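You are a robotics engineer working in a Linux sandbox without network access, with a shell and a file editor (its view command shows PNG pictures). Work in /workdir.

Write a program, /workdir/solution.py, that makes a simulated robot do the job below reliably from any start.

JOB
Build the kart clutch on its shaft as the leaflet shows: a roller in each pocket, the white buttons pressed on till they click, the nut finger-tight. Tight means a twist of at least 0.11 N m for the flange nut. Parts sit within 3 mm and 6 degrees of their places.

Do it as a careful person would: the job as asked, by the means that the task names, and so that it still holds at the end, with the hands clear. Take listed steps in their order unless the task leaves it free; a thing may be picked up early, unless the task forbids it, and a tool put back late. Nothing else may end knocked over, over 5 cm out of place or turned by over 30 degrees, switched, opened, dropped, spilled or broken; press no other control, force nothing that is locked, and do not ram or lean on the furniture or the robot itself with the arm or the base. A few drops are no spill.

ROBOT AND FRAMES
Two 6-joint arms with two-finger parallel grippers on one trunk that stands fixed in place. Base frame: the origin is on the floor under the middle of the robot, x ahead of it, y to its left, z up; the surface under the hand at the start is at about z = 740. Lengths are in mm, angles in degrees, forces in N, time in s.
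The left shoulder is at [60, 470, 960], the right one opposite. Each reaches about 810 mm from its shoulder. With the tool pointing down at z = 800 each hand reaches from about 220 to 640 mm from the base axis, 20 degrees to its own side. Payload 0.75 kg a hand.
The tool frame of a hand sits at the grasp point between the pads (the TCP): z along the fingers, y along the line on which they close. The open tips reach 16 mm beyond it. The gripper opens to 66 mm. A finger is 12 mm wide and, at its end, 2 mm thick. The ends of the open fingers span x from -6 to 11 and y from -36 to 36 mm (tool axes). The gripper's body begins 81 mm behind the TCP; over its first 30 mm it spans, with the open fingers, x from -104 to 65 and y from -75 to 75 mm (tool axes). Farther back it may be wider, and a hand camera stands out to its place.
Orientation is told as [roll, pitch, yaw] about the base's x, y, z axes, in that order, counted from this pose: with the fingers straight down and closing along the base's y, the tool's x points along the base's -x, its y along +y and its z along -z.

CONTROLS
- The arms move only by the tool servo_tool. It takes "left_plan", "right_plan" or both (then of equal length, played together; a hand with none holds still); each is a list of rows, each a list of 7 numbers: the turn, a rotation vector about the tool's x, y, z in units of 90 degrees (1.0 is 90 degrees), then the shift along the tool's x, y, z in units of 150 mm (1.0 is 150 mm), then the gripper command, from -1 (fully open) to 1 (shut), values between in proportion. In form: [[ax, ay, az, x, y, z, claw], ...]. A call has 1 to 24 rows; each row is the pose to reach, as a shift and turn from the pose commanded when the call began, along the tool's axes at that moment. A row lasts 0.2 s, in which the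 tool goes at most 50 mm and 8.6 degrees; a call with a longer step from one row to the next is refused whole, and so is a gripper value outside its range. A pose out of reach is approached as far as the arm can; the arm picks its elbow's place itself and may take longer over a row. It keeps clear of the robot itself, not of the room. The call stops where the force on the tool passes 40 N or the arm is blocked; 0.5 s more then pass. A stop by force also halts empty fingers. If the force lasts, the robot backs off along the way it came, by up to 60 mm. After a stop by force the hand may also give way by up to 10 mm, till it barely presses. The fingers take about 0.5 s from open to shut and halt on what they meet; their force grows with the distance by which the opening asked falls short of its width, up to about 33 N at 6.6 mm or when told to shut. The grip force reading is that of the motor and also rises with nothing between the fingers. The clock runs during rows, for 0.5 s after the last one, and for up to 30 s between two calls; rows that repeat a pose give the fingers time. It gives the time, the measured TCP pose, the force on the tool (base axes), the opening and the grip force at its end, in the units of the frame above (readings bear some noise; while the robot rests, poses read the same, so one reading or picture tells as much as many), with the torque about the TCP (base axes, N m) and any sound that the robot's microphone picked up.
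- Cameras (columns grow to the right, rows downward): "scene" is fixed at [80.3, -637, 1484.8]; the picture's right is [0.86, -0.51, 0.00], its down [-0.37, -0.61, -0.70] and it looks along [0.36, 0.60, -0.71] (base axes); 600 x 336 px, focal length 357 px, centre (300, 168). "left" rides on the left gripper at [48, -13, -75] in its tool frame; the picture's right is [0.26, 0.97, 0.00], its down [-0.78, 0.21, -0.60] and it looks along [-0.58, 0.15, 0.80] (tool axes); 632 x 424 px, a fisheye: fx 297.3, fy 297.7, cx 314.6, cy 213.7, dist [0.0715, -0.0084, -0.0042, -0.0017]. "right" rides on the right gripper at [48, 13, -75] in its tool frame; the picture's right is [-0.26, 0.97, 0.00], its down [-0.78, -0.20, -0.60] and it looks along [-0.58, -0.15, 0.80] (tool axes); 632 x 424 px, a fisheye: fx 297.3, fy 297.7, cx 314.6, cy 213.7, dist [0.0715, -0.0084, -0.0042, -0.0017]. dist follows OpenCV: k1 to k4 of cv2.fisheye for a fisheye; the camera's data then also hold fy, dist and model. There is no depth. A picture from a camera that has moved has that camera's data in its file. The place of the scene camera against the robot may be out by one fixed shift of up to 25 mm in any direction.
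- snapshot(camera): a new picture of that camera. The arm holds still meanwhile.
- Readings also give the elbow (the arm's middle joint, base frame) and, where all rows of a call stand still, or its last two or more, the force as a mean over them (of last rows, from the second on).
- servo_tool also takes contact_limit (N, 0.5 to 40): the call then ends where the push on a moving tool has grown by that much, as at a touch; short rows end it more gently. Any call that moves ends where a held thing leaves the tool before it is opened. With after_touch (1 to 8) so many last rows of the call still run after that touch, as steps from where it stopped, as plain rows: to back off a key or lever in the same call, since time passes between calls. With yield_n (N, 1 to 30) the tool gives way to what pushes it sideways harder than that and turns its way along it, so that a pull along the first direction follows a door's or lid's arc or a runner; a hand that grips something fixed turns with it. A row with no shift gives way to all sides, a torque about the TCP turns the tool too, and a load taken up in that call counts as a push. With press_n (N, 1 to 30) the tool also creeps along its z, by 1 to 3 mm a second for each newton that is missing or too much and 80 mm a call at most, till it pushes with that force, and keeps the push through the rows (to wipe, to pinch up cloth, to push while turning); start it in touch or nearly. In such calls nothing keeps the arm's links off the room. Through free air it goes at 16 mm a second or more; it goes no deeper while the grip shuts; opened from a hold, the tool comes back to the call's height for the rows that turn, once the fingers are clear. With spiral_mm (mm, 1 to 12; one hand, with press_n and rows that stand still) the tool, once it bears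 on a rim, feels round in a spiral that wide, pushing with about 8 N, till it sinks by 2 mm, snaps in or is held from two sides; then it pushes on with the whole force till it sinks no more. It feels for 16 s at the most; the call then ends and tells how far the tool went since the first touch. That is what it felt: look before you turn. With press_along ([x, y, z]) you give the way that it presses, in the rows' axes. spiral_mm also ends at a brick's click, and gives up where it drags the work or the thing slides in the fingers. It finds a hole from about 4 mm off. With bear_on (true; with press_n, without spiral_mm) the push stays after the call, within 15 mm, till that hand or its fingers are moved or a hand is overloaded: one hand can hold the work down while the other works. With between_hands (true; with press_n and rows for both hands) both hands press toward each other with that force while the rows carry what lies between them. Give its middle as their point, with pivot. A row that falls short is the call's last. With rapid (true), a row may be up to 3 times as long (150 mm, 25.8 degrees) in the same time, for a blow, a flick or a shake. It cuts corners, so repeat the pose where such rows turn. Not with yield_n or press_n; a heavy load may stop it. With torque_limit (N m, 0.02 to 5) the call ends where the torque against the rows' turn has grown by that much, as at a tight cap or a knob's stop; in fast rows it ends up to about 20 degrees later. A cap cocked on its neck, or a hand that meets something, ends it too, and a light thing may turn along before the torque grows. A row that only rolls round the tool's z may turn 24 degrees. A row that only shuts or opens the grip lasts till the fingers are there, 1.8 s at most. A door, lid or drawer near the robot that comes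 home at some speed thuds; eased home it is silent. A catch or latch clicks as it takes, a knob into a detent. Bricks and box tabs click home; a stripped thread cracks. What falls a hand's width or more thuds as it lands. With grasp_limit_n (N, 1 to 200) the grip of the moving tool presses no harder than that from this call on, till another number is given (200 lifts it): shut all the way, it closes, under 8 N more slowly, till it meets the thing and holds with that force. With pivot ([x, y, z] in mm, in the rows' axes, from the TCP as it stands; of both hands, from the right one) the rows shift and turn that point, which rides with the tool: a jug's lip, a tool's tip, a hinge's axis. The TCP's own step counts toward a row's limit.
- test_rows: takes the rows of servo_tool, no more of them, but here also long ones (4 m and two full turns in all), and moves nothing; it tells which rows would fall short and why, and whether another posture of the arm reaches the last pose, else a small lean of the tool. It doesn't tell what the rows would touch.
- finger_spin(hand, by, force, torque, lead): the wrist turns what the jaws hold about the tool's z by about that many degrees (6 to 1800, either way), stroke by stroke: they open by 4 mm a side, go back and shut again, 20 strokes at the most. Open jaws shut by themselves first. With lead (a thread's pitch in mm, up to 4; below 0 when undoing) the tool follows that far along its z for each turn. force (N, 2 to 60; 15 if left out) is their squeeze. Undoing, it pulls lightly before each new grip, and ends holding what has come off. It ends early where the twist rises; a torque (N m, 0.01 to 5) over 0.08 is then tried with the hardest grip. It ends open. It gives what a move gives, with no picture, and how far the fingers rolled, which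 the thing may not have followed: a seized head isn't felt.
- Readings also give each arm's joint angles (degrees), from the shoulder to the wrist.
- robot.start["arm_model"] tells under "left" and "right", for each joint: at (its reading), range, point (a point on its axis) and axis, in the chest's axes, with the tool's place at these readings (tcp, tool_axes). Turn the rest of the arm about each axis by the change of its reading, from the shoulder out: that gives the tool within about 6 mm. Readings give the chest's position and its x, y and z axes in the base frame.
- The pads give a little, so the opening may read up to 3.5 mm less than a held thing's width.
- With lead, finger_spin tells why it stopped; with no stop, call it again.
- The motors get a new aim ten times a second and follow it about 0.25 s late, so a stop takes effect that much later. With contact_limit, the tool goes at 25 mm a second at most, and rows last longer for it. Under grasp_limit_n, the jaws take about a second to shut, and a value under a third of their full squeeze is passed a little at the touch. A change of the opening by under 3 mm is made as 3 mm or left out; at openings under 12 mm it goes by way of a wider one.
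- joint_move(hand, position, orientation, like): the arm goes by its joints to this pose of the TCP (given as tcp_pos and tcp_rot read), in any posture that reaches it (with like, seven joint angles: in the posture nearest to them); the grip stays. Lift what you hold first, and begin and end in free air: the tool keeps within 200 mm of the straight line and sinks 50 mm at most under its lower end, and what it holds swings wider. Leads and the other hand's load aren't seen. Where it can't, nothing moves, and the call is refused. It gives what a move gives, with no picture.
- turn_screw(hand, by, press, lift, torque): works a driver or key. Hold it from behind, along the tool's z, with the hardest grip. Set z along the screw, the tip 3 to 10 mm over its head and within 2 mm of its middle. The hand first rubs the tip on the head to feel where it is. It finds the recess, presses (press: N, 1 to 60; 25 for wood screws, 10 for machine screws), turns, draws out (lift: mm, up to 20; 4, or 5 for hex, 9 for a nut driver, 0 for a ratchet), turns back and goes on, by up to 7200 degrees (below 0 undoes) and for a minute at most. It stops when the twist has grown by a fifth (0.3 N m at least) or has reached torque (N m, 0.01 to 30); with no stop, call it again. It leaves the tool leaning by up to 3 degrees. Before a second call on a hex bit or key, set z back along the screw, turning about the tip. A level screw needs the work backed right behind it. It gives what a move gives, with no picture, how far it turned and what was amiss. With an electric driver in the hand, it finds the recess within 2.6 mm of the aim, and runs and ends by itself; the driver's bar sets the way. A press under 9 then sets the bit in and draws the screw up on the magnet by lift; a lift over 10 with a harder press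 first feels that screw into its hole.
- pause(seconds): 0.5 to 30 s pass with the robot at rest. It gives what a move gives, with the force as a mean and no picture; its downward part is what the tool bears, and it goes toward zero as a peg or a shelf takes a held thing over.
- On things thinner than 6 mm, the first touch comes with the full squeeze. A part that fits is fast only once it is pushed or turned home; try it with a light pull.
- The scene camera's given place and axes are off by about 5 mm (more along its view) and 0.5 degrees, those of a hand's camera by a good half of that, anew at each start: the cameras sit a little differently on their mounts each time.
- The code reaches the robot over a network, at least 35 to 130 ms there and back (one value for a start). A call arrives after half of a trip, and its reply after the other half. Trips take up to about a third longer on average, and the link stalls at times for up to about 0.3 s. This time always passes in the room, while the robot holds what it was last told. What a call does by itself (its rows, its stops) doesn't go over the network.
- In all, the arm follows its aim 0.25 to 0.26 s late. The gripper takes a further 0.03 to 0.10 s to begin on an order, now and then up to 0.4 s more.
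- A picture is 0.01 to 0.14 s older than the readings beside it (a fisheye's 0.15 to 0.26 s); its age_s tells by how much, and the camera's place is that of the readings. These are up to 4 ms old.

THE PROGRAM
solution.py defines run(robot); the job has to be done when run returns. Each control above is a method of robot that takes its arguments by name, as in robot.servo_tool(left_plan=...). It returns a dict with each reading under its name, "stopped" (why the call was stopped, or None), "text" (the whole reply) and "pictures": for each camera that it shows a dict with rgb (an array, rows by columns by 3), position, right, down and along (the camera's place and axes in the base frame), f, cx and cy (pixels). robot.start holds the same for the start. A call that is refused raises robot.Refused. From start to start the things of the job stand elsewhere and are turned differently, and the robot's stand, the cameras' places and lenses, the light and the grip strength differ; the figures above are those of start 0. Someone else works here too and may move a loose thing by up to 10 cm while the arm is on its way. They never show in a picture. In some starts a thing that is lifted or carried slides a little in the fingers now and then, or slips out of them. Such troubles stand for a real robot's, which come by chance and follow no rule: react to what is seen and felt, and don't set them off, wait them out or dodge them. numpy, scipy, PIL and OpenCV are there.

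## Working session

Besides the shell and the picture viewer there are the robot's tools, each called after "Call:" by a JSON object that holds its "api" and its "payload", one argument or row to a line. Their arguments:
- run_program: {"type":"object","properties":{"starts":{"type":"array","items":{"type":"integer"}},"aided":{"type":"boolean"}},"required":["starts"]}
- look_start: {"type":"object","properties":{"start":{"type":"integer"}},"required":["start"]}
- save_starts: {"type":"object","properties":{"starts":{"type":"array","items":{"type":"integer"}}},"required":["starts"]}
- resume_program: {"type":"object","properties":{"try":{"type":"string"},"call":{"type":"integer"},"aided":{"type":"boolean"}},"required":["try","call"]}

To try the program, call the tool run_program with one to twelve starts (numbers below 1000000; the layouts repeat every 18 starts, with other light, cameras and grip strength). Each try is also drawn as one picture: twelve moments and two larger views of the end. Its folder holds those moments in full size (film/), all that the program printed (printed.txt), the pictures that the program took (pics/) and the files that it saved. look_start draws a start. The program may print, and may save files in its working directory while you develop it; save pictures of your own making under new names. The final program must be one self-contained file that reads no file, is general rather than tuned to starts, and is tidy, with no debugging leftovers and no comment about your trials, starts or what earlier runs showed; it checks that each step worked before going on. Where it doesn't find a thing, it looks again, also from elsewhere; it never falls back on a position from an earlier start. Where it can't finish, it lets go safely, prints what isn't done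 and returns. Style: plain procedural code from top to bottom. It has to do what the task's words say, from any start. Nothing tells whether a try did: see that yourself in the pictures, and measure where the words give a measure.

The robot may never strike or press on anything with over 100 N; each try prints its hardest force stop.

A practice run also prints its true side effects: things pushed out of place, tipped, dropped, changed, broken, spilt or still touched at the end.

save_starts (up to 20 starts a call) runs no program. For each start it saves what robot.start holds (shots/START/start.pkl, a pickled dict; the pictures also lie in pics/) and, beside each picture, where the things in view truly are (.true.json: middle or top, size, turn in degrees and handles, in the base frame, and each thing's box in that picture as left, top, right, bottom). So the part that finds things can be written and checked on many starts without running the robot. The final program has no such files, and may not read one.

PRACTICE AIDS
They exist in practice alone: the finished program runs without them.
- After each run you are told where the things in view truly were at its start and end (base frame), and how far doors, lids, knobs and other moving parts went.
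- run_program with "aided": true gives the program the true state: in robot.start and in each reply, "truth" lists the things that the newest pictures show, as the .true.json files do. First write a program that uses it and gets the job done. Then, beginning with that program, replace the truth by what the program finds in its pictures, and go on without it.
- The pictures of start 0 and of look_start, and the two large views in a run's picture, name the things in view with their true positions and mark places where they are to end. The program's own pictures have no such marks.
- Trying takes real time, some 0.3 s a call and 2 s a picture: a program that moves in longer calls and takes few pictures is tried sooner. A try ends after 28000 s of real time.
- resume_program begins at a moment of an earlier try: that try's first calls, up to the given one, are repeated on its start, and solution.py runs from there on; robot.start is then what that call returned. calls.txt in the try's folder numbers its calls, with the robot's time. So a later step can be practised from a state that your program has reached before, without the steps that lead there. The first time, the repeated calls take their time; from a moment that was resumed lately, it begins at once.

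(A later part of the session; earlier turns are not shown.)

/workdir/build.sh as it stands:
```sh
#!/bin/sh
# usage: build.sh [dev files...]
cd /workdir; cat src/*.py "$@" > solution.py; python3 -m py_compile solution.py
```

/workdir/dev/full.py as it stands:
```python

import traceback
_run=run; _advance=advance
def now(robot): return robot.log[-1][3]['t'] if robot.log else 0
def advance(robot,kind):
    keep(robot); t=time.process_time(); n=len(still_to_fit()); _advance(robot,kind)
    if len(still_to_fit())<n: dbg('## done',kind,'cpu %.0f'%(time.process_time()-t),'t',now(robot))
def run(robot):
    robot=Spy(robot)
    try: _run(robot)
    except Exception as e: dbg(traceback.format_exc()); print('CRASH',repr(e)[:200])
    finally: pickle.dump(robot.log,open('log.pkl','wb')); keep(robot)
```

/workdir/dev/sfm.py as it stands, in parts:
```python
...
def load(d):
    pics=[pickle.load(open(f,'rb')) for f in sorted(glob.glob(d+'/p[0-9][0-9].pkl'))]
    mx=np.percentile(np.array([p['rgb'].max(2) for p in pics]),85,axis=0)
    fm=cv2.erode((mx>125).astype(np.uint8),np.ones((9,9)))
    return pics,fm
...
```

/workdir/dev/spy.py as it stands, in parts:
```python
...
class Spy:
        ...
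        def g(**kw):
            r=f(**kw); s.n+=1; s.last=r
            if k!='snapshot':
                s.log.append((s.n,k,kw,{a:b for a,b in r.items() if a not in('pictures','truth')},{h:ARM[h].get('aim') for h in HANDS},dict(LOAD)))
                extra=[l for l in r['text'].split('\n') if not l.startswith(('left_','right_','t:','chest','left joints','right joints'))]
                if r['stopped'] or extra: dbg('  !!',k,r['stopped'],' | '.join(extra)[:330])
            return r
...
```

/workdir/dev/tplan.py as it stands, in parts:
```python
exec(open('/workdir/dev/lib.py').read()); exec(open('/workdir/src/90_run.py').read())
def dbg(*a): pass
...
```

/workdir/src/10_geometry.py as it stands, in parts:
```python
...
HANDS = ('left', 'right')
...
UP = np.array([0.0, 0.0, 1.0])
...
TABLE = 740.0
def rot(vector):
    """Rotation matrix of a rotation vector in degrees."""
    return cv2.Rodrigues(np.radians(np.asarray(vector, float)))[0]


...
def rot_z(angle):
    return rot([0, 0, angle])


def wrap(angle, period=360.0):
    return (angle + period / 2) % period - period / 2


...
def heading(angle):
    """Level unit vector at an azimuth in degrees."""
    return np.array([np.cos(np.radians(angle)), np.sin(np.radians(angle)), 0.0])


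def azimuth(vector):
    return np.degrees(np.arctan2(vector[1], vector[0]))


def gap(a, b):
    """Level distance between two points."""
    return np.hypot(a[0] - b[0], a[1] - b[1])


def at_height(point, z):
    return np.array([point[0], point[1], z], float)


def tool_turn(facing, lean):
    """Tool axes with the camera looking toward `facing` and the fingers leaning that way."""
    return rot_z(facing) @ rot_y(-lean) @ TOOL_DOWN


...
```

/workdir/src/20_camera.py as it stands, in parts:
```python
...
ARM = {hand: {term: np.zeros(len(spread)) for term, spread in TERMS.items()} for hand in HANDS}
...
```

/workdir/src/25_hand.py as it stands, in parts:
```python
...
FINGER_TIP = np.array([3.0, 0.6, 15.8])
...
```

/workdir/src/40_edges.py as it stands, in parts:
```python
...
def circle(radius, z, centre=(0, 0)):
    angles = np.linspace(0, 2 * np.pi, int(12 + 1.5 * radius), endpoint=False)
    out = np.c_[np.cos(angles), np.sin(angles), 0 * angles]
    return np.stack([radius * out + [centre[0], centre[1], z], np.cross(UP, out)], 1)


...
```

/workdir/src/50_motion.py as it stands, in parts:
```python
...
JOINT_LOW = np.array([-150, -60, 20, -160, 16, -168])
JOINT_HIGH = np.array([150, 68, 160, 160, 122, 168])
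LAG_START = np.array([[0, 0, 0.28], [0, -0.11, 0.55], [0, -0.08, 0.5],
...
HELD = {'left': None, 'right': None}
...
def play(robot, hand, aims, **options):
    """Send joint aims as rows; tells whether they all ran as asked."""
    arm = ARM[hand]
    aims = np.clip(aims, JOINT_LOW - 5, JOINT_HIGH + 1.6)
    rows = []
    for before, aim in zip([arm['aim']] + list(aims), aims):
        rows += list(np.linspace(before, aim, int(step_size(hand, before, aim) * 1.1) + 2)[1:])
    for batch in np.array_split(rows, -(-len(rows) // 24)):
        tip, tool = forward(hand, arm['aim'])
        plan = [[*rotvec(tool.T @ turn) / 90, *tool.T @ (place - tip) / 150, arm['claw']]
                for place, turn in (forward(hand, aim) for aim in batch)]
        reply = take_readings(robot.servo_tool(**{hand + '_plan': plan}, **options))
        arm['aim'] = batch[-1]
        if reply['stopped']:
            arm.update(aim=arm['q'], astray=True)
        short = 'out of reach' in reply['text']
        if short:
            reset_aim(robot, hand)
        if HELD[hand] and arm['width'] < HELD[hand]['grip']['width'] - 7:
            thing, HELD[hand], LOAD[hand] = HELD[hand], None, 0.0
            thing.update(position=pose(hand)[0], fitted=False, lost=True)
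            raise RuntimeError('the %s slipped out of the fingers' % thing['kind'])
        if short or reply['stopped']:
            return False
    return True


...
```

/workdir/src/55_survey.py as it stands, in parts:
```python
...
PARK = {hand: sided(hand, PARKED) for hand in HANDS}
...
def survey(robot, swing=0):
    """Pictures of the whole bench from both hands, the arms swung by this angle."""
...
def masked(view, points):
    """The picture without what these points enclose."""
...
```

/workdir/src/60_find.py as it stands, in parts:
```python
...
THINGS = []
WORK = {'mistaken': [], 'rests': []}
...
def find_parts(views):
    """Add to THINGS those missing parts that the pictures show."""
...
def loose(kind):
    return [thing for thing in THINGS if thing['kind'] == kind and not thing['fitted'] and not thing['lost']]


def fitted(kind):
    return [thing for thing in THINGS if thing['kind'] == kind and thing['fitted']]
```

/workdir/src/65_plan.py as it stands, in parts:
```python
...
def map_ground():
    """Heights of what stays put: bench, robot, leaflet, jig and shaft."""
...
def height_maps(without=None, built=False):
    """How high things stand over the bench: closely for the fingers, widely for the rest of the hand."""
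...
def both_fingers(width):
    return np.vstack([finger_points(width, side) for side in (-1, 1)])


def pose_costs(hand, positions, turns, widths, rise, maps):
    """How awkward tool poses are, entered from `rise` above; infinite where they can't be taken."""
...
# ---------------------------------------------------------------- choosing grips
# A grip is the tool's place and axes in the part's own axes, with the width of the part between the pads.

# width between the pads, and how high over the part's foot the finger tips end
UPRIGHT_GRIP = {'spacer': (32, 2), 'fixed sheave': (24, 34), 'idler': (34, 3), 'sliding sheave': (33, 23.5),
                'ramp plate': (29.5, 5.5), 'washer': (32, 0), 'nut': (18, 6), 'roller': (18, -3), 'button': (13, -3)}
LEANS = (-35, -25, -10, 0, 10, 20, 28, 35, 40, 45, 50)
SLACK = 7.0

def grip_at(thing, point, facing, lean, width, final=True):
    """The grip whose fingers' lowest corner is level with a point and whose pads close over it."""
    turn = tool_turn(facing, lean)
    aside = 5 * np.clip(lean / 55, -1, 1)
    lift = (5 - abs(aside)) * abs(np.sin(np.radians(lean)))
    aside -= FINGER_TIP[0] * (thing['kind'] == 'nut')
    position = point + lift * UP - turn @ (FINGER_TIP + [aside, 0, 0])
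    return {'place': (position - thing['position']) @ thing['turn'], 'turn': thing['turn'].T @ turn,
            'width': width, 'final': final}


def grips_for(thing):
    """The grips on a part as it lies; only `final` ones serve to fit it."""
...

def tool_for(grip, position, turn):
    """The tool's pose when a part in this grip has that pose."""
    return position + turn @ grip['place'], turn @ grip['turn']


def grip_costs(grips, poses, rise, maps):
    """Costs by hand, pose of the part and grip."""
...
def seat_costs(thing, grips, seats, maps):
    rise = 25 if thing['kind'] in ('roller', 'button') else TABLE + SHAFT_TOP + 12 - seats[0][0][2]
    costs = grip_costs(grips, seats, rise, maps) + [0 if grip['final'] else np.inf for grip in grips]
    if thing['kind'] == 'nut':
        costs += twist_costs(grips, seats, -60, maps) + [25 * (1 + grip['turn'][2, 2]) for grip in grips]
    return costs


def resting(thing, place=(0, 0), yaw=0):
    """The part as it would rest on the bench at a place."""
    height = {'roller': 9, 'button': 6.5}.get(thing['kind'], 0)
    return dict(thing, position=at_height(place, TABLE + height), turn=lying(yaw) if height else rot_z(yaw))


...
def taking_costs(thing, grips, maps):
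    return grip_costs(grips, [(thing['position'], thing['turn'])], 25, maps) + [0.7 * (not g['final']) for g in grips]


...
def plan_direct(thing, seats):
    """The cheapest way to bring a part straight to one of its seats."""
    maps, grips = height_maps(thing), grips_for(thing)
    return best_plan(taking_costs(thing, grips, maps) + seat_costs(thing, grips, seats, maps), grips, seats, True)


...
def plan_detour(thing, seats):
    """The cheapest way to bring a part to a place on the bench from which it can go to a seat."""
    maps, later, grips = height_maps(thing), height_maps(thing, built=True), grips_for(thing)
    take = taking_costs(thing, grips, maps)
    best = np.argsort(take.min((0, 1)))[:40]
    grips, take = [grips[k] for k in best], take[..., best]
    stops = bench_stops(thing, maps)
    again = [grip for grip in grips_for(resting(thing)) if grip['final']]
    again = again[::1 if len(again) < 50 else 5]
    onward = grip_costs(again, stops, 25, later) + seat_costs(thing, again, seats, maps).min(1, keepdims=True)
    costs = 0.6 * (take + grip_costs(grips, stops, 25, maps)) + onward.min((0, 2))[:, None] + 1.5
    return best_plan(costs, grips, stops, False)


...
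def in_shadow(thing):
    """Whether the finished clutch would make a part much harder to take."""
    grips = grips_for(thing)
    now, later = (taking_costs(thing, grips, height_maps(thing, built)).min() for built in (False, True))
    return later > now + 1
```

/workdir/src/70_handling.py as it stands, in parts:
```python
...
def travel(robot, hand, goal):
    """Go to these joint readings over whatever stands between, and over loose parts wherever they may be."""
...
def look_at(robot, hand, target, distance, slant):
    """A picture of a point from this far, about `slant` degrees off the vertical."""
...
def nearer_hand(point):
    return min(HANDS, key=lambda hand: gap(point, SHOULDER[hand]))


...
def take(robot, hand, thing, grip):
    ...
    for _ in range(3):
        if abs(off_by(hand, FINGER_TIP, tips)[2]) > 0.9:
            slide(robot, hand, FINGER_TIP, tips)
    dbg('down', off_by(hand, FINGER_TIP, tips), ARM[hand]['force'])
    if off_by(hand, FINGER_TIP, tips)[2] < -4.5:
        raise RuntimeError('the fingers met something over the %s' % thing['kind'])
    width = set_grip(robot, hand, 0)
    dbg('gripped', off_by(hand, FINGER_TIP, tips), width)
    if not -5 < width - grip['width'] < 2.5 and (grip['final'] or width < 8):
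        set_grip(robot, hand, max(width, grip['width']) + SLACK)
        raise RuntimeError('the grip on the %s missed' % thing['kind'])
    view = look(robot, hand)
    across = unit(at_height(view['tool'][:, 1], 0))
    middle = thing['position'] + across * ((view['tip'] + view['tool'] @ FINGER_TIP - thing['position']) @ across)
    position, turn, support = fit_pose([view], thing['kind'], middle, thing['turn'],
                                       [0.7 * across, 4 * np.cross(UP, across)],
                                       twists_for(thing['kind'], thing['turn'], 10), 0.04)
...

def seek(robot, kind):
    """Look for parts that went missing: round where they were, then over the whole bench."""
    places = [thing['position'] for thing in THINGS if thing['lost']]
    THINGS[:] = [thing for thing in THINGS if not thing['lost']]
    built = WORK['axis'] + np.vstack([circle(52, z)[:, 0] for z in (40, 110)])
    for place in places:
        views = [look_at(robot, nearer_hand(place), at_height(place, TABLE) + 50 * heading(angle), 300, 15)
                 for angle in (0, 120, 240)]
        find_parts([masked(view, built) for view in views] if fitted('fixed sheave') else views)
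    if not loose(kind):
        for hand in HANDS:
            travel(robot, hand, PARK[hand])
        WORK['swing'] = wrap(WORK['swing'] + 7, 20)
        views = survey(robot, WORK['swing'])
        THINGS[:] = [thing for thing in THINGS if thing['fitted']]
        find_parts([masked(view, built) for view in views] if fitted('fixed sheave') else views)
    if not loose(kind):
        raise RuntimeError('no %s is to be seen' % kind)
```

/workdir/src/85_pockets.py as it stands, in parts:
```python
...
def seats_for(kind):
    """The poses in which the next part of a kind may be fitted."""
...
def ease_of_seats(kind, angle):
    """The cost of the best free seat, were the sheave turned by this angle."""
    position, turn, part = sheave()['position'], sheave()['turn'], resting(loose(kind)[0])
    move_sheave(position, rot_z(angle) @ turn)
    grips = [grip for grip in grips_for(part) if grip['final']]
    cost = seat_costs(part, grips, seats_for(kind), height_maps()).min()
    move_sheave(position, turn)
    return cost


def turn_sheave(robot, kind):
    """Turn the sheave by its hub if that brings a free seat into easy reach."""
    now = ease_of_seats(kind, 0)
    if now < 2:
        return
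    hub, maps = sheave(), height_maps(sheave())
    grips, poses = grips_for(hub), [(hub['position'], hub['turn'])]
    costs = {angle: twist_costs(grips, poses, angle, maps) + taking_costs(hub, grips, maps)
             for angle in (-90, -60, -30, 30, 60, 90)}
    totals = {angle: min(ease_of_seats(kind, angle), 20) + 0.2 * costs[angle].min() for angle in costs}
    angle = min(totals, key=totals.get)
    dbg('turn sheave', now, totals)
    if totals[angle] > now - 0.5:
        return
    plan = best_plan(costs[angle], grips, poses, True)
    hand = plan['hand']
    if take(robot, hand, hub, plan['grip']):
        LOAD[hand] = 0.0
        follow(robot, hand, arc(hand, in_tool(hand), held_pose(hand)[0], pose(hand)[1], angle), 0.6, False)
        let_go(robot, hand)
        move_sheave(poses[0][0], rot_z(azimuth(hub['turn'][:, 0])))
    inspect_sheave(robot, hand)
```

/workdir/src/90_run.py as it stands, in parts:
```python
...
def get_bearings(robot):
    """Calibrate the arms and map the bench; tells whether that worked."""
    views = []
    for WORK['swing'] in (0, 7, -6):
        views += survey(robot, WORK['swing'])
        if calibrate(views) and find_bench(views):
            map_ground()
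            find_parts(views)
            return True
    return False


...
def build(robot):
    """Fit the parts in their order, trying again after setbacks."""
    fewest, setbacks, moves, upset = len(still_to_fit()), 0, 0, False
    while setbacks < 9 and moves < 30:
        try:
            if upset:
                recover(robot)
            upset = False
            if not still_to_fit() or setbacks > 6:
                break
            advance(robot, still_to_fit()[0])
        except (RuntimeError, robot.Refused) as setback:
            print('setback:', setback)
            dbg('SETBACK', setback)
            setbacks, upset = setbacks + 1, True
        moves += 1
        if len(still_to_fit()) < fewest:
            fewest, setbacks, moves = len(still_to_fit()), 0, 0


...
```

View /tmp/a.png

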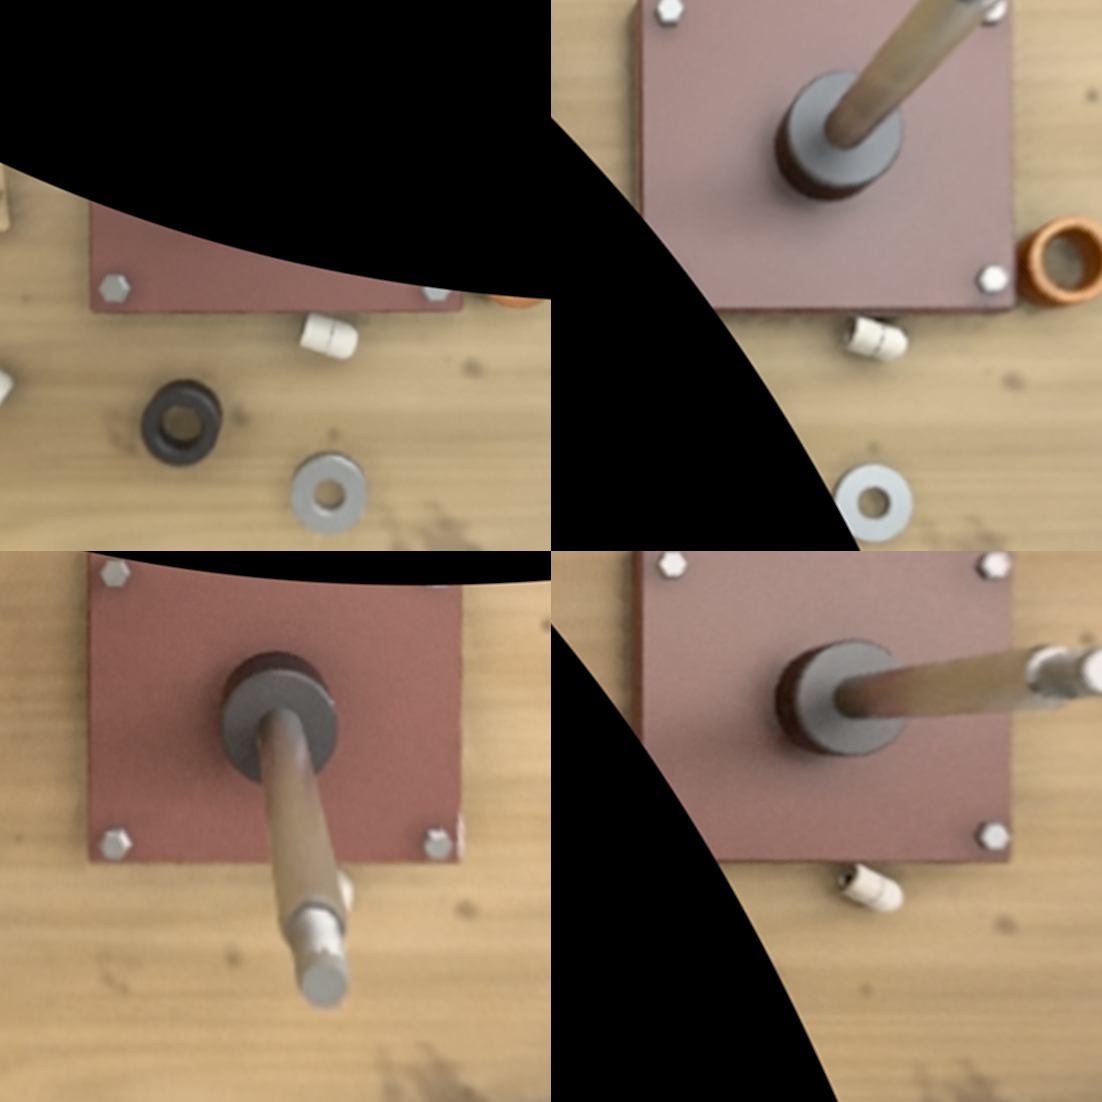

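```bash
cd /workdir && python3 - <<'EOF'
import cv2,glob,numpy as np
fs=sorted(glob.glob('runs/023_start*/film/*.png')); print(len(fs),cv2.imread(fs[0]).shape)
ims=[cv2.imread(f) for f in ['runs/023_start0/film/06_684s.png','runs/023_start0/film/10_1617s.png','runs/023_start0/film/05_441s.png','runs/023_start0/film/11_1891s.png']]
ims=[(255*(cv2.resize(i,None,fx=1.6,fy=1.6,interpolation=cv2.INTER_CUBIC)/255.)**0.55).astype(np.uint8)[:, 200:900] for i in ims]
cv2.imwrite('/tmp/a.png',np.vstack([np.hstack(ims[:2]),np.hstack(ims[2:])]))
EOF
ls runs/00[1-9]_start0 | head -80 | tr '\n' ' '
```

```text
48 (400, 640, 3)
runs/003_start0: calls.txt film film.png pics printed.txt solution.py  runs/004_start0: btn_a.pkl btn_b.pkl btn_c.pkl calls.txt closed.pkl film film.png fixed_a.pkl idler_a.pkl nut_a.pkl pics printed.txt ramp_a.pkl roll_a.pkl roll_b.pkl shaft_a.pkl shaft_b.pkl shaft_c.pkl slide_a.pkl slide_b.pkl slide_c.pkl slide_d.pkl slide_e.pkl solution.py spacer_a.pkl wash_a.pkl x.pkl  runs/005_start0: calls.txt film film.png log.pkl pics printed.txt solution.py  runs/006_start0: calls.txt film film.png pics printed.txt solution.py  runs/007_start0: calls.txt film film.png pics printed.txt solution.py  runs/008_start0: calls.txt film film.png log.pkl pics printed.txt solution.py  runs/009_start0: calls.txt film film.png p00.pkl p01.pkl p02.pkl p03.pkl p04.pkl 
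```

View /tmp/a.png

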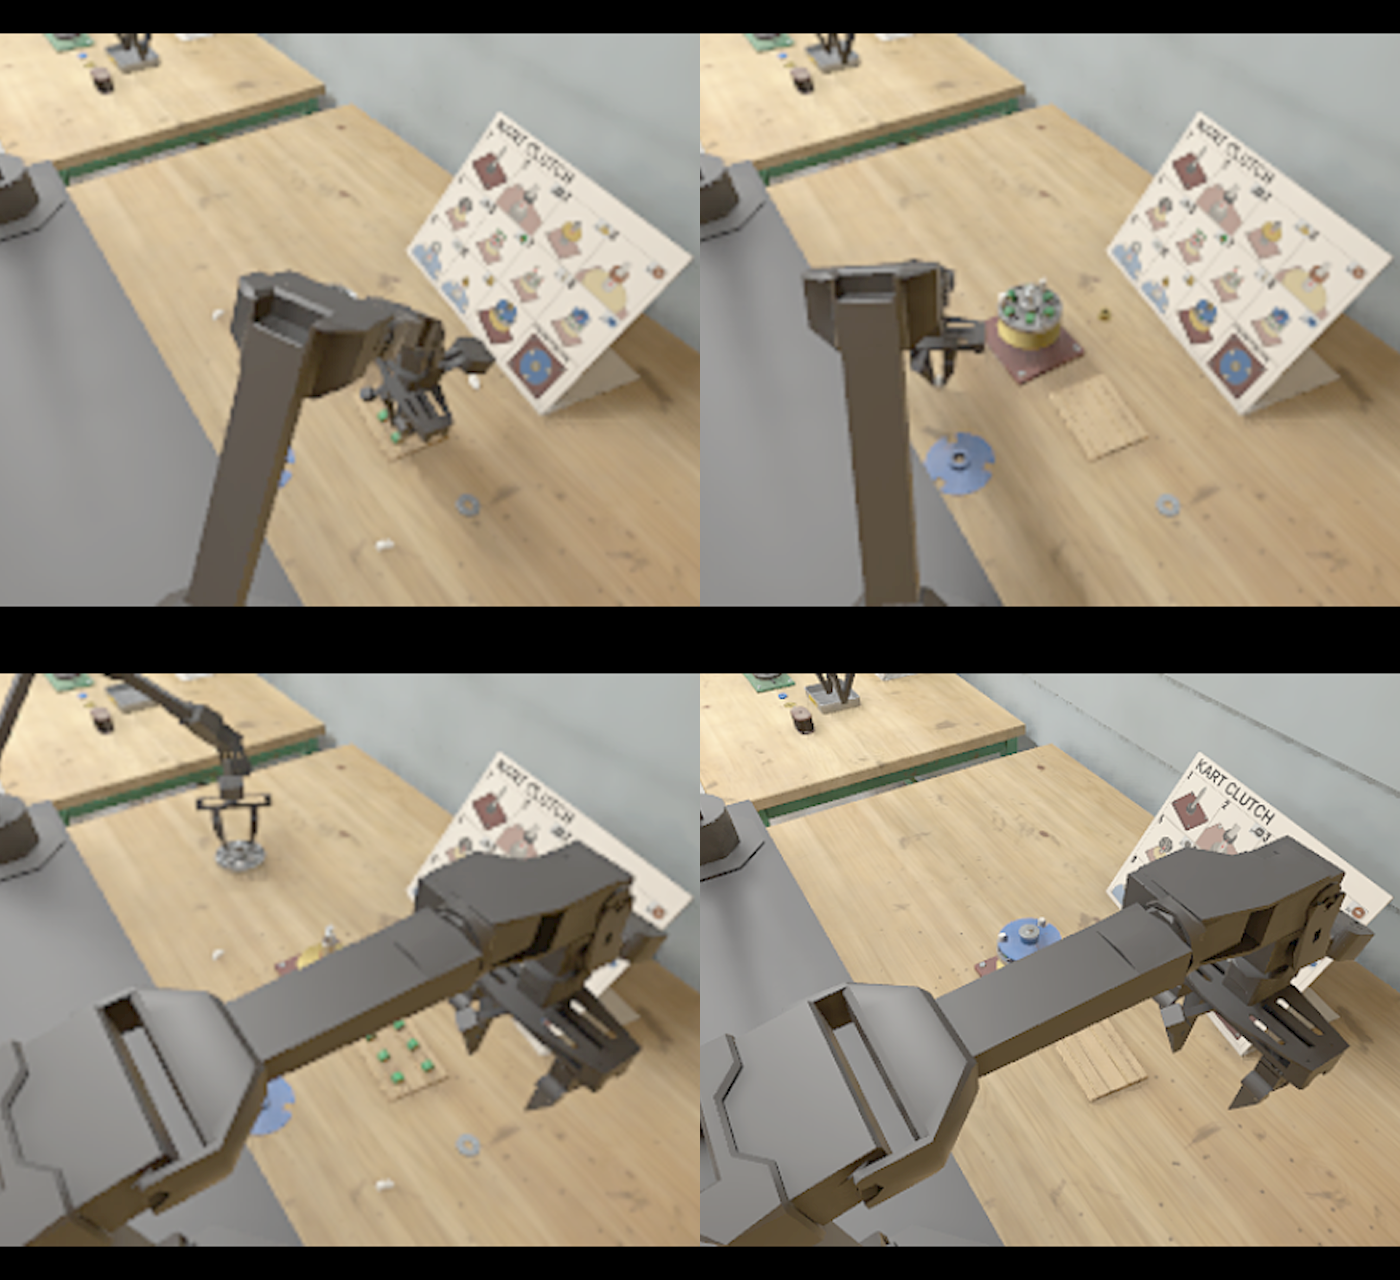

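```bash
cd /workdir && cat > /tmp/t4.py <<'EOF'
exec(open('/workdir/dev/lib.py').read())
O=[(f,l,r) for f in range(0,360,10) for l in range(0,66,5) for r in range(-90,270,15) if l or not r]
R=np.array([tool_turn(f,l)@rot_z(r) for f,l,r in O]); O=np.array(O)
F=both_fingers(0); tipc=F[[0,1,4,5,60,61,64,65]]
for d in ('runs/013_start2','runs/013_start11'):
    ARM.update(pickle.load(open(d+'/arm.pkl','rb'))); W,T=pickle.load(open(d+'/world.pkl','rb')); WORK.update(W); THINGS[:]=T; map_ground()
    b=min(loose('button'),key=lambda t:gap(t['position'],WORK['axis'])); maps=height_maps(b)
    print(d,b['position']-WORK['axis'], 'leaflet x',(np.argwhere(WORK['leaflet']>0)[:,0].min()*2+150), np.argwhere(WORK['leaflet']>0)[:,1][[0,-1]]*2-720)
    low=((tipc-FINGER_TIP)@R.transpose(0,2,1))[...,2].min(1)
    for z in (2.5,7):
        print('z',z)
        for dx in range(70,112,5):
            line=''
            for dy in range(-30,61,10):
                tip=WORK['axis']+[dx,dy,z]; P=tip-low[:,None]*UP-R@FINGER_TIP
                c=pose_costs('right',P,R,np.zeros(len(R)),15,maps); k=c.argmin()
                line+=' %4d:%-13s'%(np.isfinite(c).sum(),'%.1f %d/%d/%d'%(c[k],*O[k]) if np.isfinite(c[k]) else '')
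            print(dx,line)
EOF
python3 /tmp/t4.py
```

```text
runs/013_start2 [75.54 21.68  6.5 ] leaflet x 650 [ 24 108]
z 2.5
70   415:0.4 60/5/150   345:0.5 90/15/0    282:0.5 100/15/0   225:0.5 90/20/-15  178:0.5 90/20/165  133:0.6 90/25/165   93:0.7 90/30/-30   54:0.7 90/30/150   39:1.3 100/35/-30   21:1.7 100/40/-30
75  1524:0.4 40/5/120  1274:0.4 40/5/120  1008:0.4 30/10/0    789:0.4 50/10/105  653:0.5 40/10/90   549:0.5 60/15/105  440:0.5 60/15/105  369:0.5 70/20/105  293:0.6 70/20/105  191:0.7 60/20/-15
80  1772:0.0 90/10/180 1437:0.1 90/15/180 1136:0.1 80/20/-15  911:0.1 90/20/165  753:0.2 90/20/165  627:0.2 90/25/165  528:0.3 80/30/150  416:0.4 90/30/150  325:0.6 60/20/90   300:0.6 40/20/45 
85  1885:0.4 0/10/60   1538:0.0 20/10/-15 1221:0.0 40/10/105  991:0.1 30/15/0    817:0.1 40/15/90   724:0.1 40/15/90   588:0.1 50/20/0    428:0.2 60/20/105  398:0.2 50/20/-15  376:0.3 70/30/15 
90   826:0.4 10/10/90  1477:0.4 40/10/120 1314:0.1 40/10/105 1082:0.1 30/15/90   904:0.1 40/15/90   780:0.1 40/20/0    597:0.1 40/20/75   488:0.2 40/20/75   457:0.2 50/25/75   439:0.3 60/25/90 
95     0:              1045:0.4 40/10/120 1358:0.1 30/15/0   1140:0.1 40/15/105  988:0.1 30/15/90   782:0.1 40/20/90   622:0.1 40/20/90   585:0.2 50/25/90   530:0.2 50/25/75   479:0.3 50/25/75 
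100     0:               208:0.5 20/15/-15 1365:0.1 10/15/-15 1226:0.1 40/15/105 1018:0.1 30/20/75   800:0.1 40/20/90   710:0.2 40/20/90   643:0.2 40/25/75   568:0.2 40/25/60   520:0.3 40/25/60 
105     0:                 4:1.8 340/10/-30 1285:0.5 40/15/120 1223:0.1 40/15/105 1001:0.1 40/20/105  857:0.1 40/20/90   809:0.2 30/25/60   672:0.2 40/25/75   580:0.3 40/25/75   563:0.4 60/30/0  
110     0:                 0:              1192:0.5 40/15/120 1176:0.1 30/20/90  1054:0.1 40/20/105  943:0.2 40/20/90   806:0.2 40/25/90   679:0.2 40/25/90   642:0.3 40/25/255  596:0.4 30/30/0  
z 7
70  1039:0.4 0/5/75     830:0.4 40/5/105   665:0.4 50/10/120  534:0.4 70/10/135  427:0.5 90/15/150  351:0.5 90/20/150  295:0.6 90/25/150  218:0.7 90/30/150  170:0.9 70/15/0    115:0.7 70/20/0  
75  1789:0.4 20/5/90   1485:0.4 40/5/120  1185:0.4 30/10/0    921:0.4 50/10/105  780:0.5 40/10/90   656:0.5 60/15/105  526:0.5 60/15/105  443:0.5 50/15/75   339:0.6 60/20/0    256:0.6 60/20/75 
80  1919:0.0 40/5/120  1588:0.0 10/10/75  1260:0.0 50/10/120 1022:0.1 50/15/120  850:0.1 70/15/135  718:0.1 70/20/135  598:0.3 80/30/150  487:0.2 40/15/-30  383:0.5 40/15/-30  347:0.5 80/25/15 
85  2086:0.0 20/10/15  1669:0.0 30/10/0   1331:0.0 40/10/105 1100:0.1 40/10/105  899:0.1 30/15/75   787:0.1 40/15/90   676:0.1 50/20/0    491:0.1 60/20/105  430:0.2 50/20/75   450:0.2 60/25/90 
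90  2022:0.4 10/10/30  1738:0.1 0/15/-30  1429:0.0 40/10/105 1180:0.1 20/15/75   986:0.1 40/15/90   846:0.1 40/15/90   673:0.1 40/20/75   535:0.1 40/20/75   515:0.2 50/25/75   497:0.2 50/25/-15
95   358:0.4 30/10/30  1801:0.4 330/20/15 1501:0.1 10/15/60  1231:0.1 40/15/105 1057:0.1 30/15/90   857:0.1 30/20/75   687:0.1 40/20/90   644:0.2 40/20/255  589:0.2 50/25/75   527:0.2 50/25/75 
100    12:1.2 320/20/15 1090:0.5 10/15/30  1547:0.1 30/15/45  1317:0.1 40/15/105 1113:0.1 30/15/90   876:0.1 40/20/90   784:0.1 40/20/90   702:0.2 40/25/75   639:0.2 40/25/60   571:0.3 40/25/60 
105     0:               257:0.5 20/15/30  1619:0.1 10/20/60  1334:0.1 40/15/105 1095:0.1 30/20/75   927:0.1 40/20/90   874:0.2 40/20/255  736:0.2 40/25/75   646:0.2 40/25/75   609:0.3 60/30/105
110     0:                91:0.5 0/20/45   1623:0.1 10/20/60  1279:0.1 20/20/75  1109:0.1 40/20/105 1003:0.2 40/20/90   884:0.2 40/25/90   754:0.2 40/25/90   691:0.3 40/25/255  661:0.4 30/30/0  
runs/013_start11 [75.89 20.1   6.5 ] leaflet x 708 [ 74 114]
z 2.5
70     0:                 0:                 0:                 0:                 0:                 0:                 0:                 0:                 0:                 0:             
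75     6:3.7 70/40/120    2:3.9 70/40/-45    1:5.4 70/40/-45    0:                 0:                 0:                 0:                 0:                 0:                 0:             
80    48:2.1 50/35/-15   19:3.1 40/30/135    4:3.3 60/40/120    0:                 0:                 0:                 0:                 0:                 0:                 0:             
85    88:2.1 40/35/135   45:2.6 50/40/-30   14:3.0 50/40/-30    3:3.8 60/45/-15    0:                 0:                 0:                 0:                 0:                 0:             
90    97:2.3 40/35/150   54:2.7 40/35/135   18:3.3 50/40/-30    2:5.0 60/45/-30    0:                 0:                 0:                 0:                 0:                 0:             
95    77:2.3 40/35/120   61:2.8 50/40/-30   16:3.7 50/40/60     5:5.0 50/40/45     1:7.3 50/45/240    0:                 0:                 0:                 0:                 0:             
100    97:2.6 30/35/120   42:3.2 40/40/45    20:4.0 50/40/120    1:7.7 50/45/240    0:                 0:                 0:                 0:                 0:                 0:             
105    85:3.1 40/40/-45   44:3.5 40/40/45     8:4.7 40/40/225    1:5.5 50/45/-45    0:                 0:                 0:                 0:                 0:                 0:             
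110    69:3.4 40/40/45    31:4.0 40/40/135    8:5.1 40/40/120    0:                 0:                 0:                 0:                 0:                 0:                 0:             
z 7
70     3:2.8 60/30/135    2:3.0 70/40/-45    1:4.0 70/40/-45    1:4.9 70/40/-45    0:                 0:                 0:                 0:                 0:                 0:             
75    84:1.5 50/35/165   56:1.8 50/35/165   23:2.5 50/35/60     6:3.1 60/45/-60    1:5.4 70/50/-60    0:                 0:                 0:                 0:                 0:             
80   141:1.7 50/35/165   83:2.1 50/35/150   53:2.6 50/40/60    12:3.1 60/45/-15    2:5.1 60/40/255    0:                 0:                 0:                 0:                 0:             
85   154:1.6 40/35/-30   96:2.1 40/35/45    42:2.7 50/40/-30   13:3.5 60/45/-15    3:4.5 60/45/-30    0:                 0:                 0:                 0:                 0:             
90   153:1.7 40/35/135   84:2.1 40/35/135   37:2.6 50/40/150    9:4.0 60/45/-30    3:4.5 60/45/-30    0:                 0:                 0:                 0:                 0:             
95   128:2.0 30/35/225   85:2.5 50/40/150   35:3.0 40/40/135    8:4.0 60/50/-15    2:4.9 60/50/-30    0:                 0:                 0:                 0:                 0:             
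100   131:2.4 30/35/120   70:2.9 40/40/-45   39:3.3 40/40/135    7:4.8 60/50/-15    0:                 0:                 0:                 0:                 0:                 0:             
105   112:2.8 50/40/135   69:3.2 40/40/240   21:4.1 40/40/225    4:4.8 50/45/-45    0:                 0:                 0:                 0:                 0:                 0:             
110   103:3.1 40/40/120   56:3.5 40/40/135   16:4.5 40/40/120    2:6.5 40/45/225    0:                 0:                 0:                 0:                 0:                 0:             
```

```bash
cd /workdir && python3 - <<'EOF'
def sub(f,a,b,n=1):
    s=open(f).read(); assert s.count(a)>=1,(f,a); open(f,'w').write(s.replace(a,b) if n==0 else s.replace(a,b,n))
def between(f,a,b,new):
    s=open(f).read(); i=s.index(a); j=s.index(b,i) if b else len(s); open(f,'w').write(s[:i]+new+s[j:])
P='src/65_plan.py'
between(P,'def grip_at','def tool_for','''def grip_at(thing, point, facing, lean, width, risk=0.0, tilt=0.0):
    """The grip whose fingers' lowest corner is level with a point and whose pads close over it."""
    turn = rot(tilt * heading(facing)) @ tool_turn(facing, lean)
    aside = 5 * np.clip(lean / 55, -1, 1)
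    lift = (5 - abs(aside)) * abs(np.sin(np.radians(lean))) + (width + SLACK) / 2 * abs(np.sin(np.radians(tilt)))
    aside -= FINGER_TIP[0] * (thing['kind'] == 'nut')
    position = point + lift * UP - turn @ (FINGER_TIP + [aside, 0, 0])
    return {'place': (position - thing['position']) @ thing['turn'], 'turn': thing['turn'].T @ turn,
            'width': width, 'risk': risk}


def final_grips(thing):
    """The grips on a part, as it lies, that serve to fit it."""
    kind, middle, axis = thing['kind'], thing['position'], thing['turn'][:, 2]
    if kind == 'roller':
        return [grip_at(thing, middle - 1.5 * UP, azimuth(axis) + turn, lean, 13) for turn in (90, 270) for lean in LEANS]
    if kind == 'button':
        return [grip_at(thing, middle + 3 * axis - 5 * UP, azimuth(-axis), lean, 13) for lean in LEANS if lean > 30]
    (width, height), yaw = UPRIGHT_GRIP[kind], azimuth(thing['turn'][:, 0])
    turns, most = (range(30, 360, 60), 20) if kind == 'nut' else (range(0, 360, 15), 90)
    return [grip_at(thing, middle + height * UP, yaw + turn, lean, width)
            for turn in turns for lean in LEANS if abs(lean) <= most]


def other_grips(thing):
    """Further grips, good enough to carry a part to a better place."""
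    kind, middle, axis = thing['kind'], thing['position'], thing['turn'][:, 2]
    if kind == 'nut':
        return [grip_at(thing, middle + 5 * UP, azimuth(thing['turn'][:, 0]) + turn, lean,
                        *((18, 0.7) if turn % 60 == 30 else (21, 1.5))) for turn in range(0, 360, 10) for lean in LEANS]
    if kind == 'button':
        return [grip_at(thing, middle + shift * axis - 5 * UP, azimuth(axis) + turn, lean,
                        round(np.abs(heading(turn)) @ [13, 21, 0]),
                        0.7 + abs(heading(2 * turn)[1]) + abs(shift) / 6 + abs(tilt) / 12, tilt)
                for turn in range(0, 360, 10) for lean in LEANS for tilt in (-12, 0, 12)
                for shift in ((-5, 0, 5) if abs(wrap(turn, 180)) <= 30 else (0,))]
    return []


''')
sub(P,"UPRIGHT_GRIP = {'spacer': (32, 2), 'fixed sheave': (24, 34), 'idler': (34, 3), 'sliding sheave': (33, 23.5),\n                'ramp plate': (29.5, 5.5), 'washer': (32, 0), 'nut': (18, 6), 'roller': (18, -3), 'button': (13, -3)}",
 "UPRIGHT_GRIP = {'spacer': (32, 2), 'fixed sheave': (24, 34), 'idler': (34, 3), 'sliding sheave': (33, 23.5),\n                'ramp plate': (29.5, 5.5), 'washer': (32, 0), 'nut': (18, 6)}")
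sub(P,"    costs = grip_costs(grips, seats, rise, maps) + [0 if grip['final'] else np.inf for grip in grips]\n","    costs = grip_costs(grips, seats, rise, maps)\n")
sub(P," + [0.7 * (not g['final']) for g in grips]"," + [grip['risk'] for grip in grips]")
sub(P,"maps, grips = height_maps(thing), grips_for(thing)","maps, grips = height_maps(thing), final_grips(thing)")
sub(P,"height_maps(thing, built=True), grips_for(thing)","height_maps(thing, built=True), final_grips(thing) + other_grips(thing)")
sub(P,"    again = [grip for grip in grips_for(resting(thing)) if grip['final']]\n","    again = final_grips(resting(thing))\n")
sub(P,"    grips = grips_for(thing)\n    now, later","    grips = final_grips(thing) + other_grips(thing)\n    now, later")
sub(P,"    return later > now + 1","    return later > now + 1 or np.isinf(later)")
sub(P,"# A grip is the tool's place and axes in the part's own axes, with the width of the part between the pads.","# A grip is the tool's place and axes in the part's own axes, the width between the pads, and a risk.")
Q='src/85_pockets.py'
sub(Q,"""    grips = [grip for grip in grips_for(part) if grip['final']]
    cost = seat_costs(part, grips, seats_for(kind), height_maps()).min()""","""    cost = seat_costs(part, final_grips(part), seats_for(kind), height_maps()).min()""")
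sub(Q,"grips_for(hub)","final_grips(hub)")
sub('src/70_handling.py',"(grip['final'] or width < 8)","(not grip['risk'] or width < 8)")
sub('src/50_motion.py',"JOINT_HIGH = np.array([150, 68, 160, 160, 122, 168])","JOINT_HIGH = np.array([150, 69, 160, 160, 122, 168])")
sub('src/50_motion.py',"JOINT_HIGH + 1.6)","JOINT_HIGH + 0.8)")
sub('src/50_motion.py',"arm['width'] < HELD[hand]['grip']['width'] - 7","arm['width'] < 7")
EOF
grep -n "grips_for\|'final'" src/*.py; timeout 570 python3 dev/tplan.py; ./build.sh dev/spy.py dev/full.py
```

```text
_start0 9s but:R4.6> but:R3.5> but:R3.7> nut:R3.1> []
_start1 12s was:R3.7> but:R4.1> fix:L2.1> sli:L1.9> but:R3.5> []
_start2 9s rol:R1.5> was:R1.9> but:R6.8> but:R2.3 but:R3.6> []
_start3 12s but:R4.9> fix:L2.0> sli:L2.8 but:R3.5> but:R3.7> nut:L3.4> []
start22 9s but:R3.5> but:R3.5> nut:R3.9> []
_start5 10s nut:R1.6> sli:L1.9> but:R3.5> []
_start6 9s rol:R1.9> rol:R2.0> but:R3.1 but:L3.5> nut:R2.8> []
_start7 8s idl:R3.1> but:R4.0> but:R3.9> []
_start8 7s rol:R1.5> but:R4.5> nut:R2.5 []
_start9 8s but:R3.7> but:R4.4> fix:L2.8 sli:L2.7 but:L2.4 but:R3.6> []
start10 10s was:R1.9> nut:R4.3> fix:R2.4 idl:L2.0> sli:L2.5 but:R3.5> []
start11 12s fix:L2.3 idl:L2.5 rol:R3.2> turn-60 but:Linf at [76. 20.] yaw 66 but:R3.5> nut:R4.4 []
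start12 9s rol:R2.0> rol:R2.0> rol:R2.5> but:R7.3> nut:L3.2 []
start13 8s nut:L1.8> rol:R1.9> rol:R2.1> but:R2.5 but:L3.6> ram:R3.0 []
```

```bash
cd /workdir && python3 - <<'EOF'
def sub(f,a,b,n=1):
    s=open(f).read(); assert s.count(a)>=1,(f,a); open(f,'w').write(s.replace(a,b) if n==0 else s.replace(a,b,n))
def between(f,a,b,new):
    s=open(f).read(); i=s.index(a); j=s.index(b,i) if b else len(s); open(f,'w').write(s[:i]+new+s[j:])
between('src/70_handling.py','def seek(',None,'''def without_clutch(views):
    built = WORK['axis'] + np.vstack([circle(52, z)[:, 0] for z in (40, 110)])
    return [masked(view, built) for view in views] if fitted('fixed sheave') else views


def seek(robot, kind):
    """Look for parts that went missing: round where they were, then over the whole bench."""
    places = [thing['position'] for thing in THINGS if thing['lost']]
    THINGS[:] = [thing for thing in THINGS if not thing['lost']]
    for place in places:
        find_parts(without_clutch([look_at(robot, nearer_hand(place), at_height(place, TABLE) + 50 * heading(angle),
                                           300, 15) for angle in (0, 120, 240)]))
    for swing in (7, -6, 0):
        if loose(kind):
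            break
        for hand in HANDS:
            travel(robot, hand, PARK[hand])
        views = without_clutch(survey(robot, swing))
        THINGS[:] = [thing for thing in THINGS if thing['fitted']]
        find_parts(views)
    if not loose(kind):
        raise LookupError('no %s is to be seen' % kind)


''')
R='src/90_run.py'
sub(R,"""    for WORK['swing'] in (0, 7, -6):
        views += survey(robot, WORK['swing'])""","""    for swing in (0, 7, -6):
        views += survey(robot, swing)""")
sub(R,"""            setbacks, upset = setbacks + 1, True
""","""            setbacks, upset = setbacks + 1, True
        except LookupError as loss:
            print(loss)
            break
""")
EOF
./build.sh dev/spy.py dev/full.py
```

```text
(no output)
```

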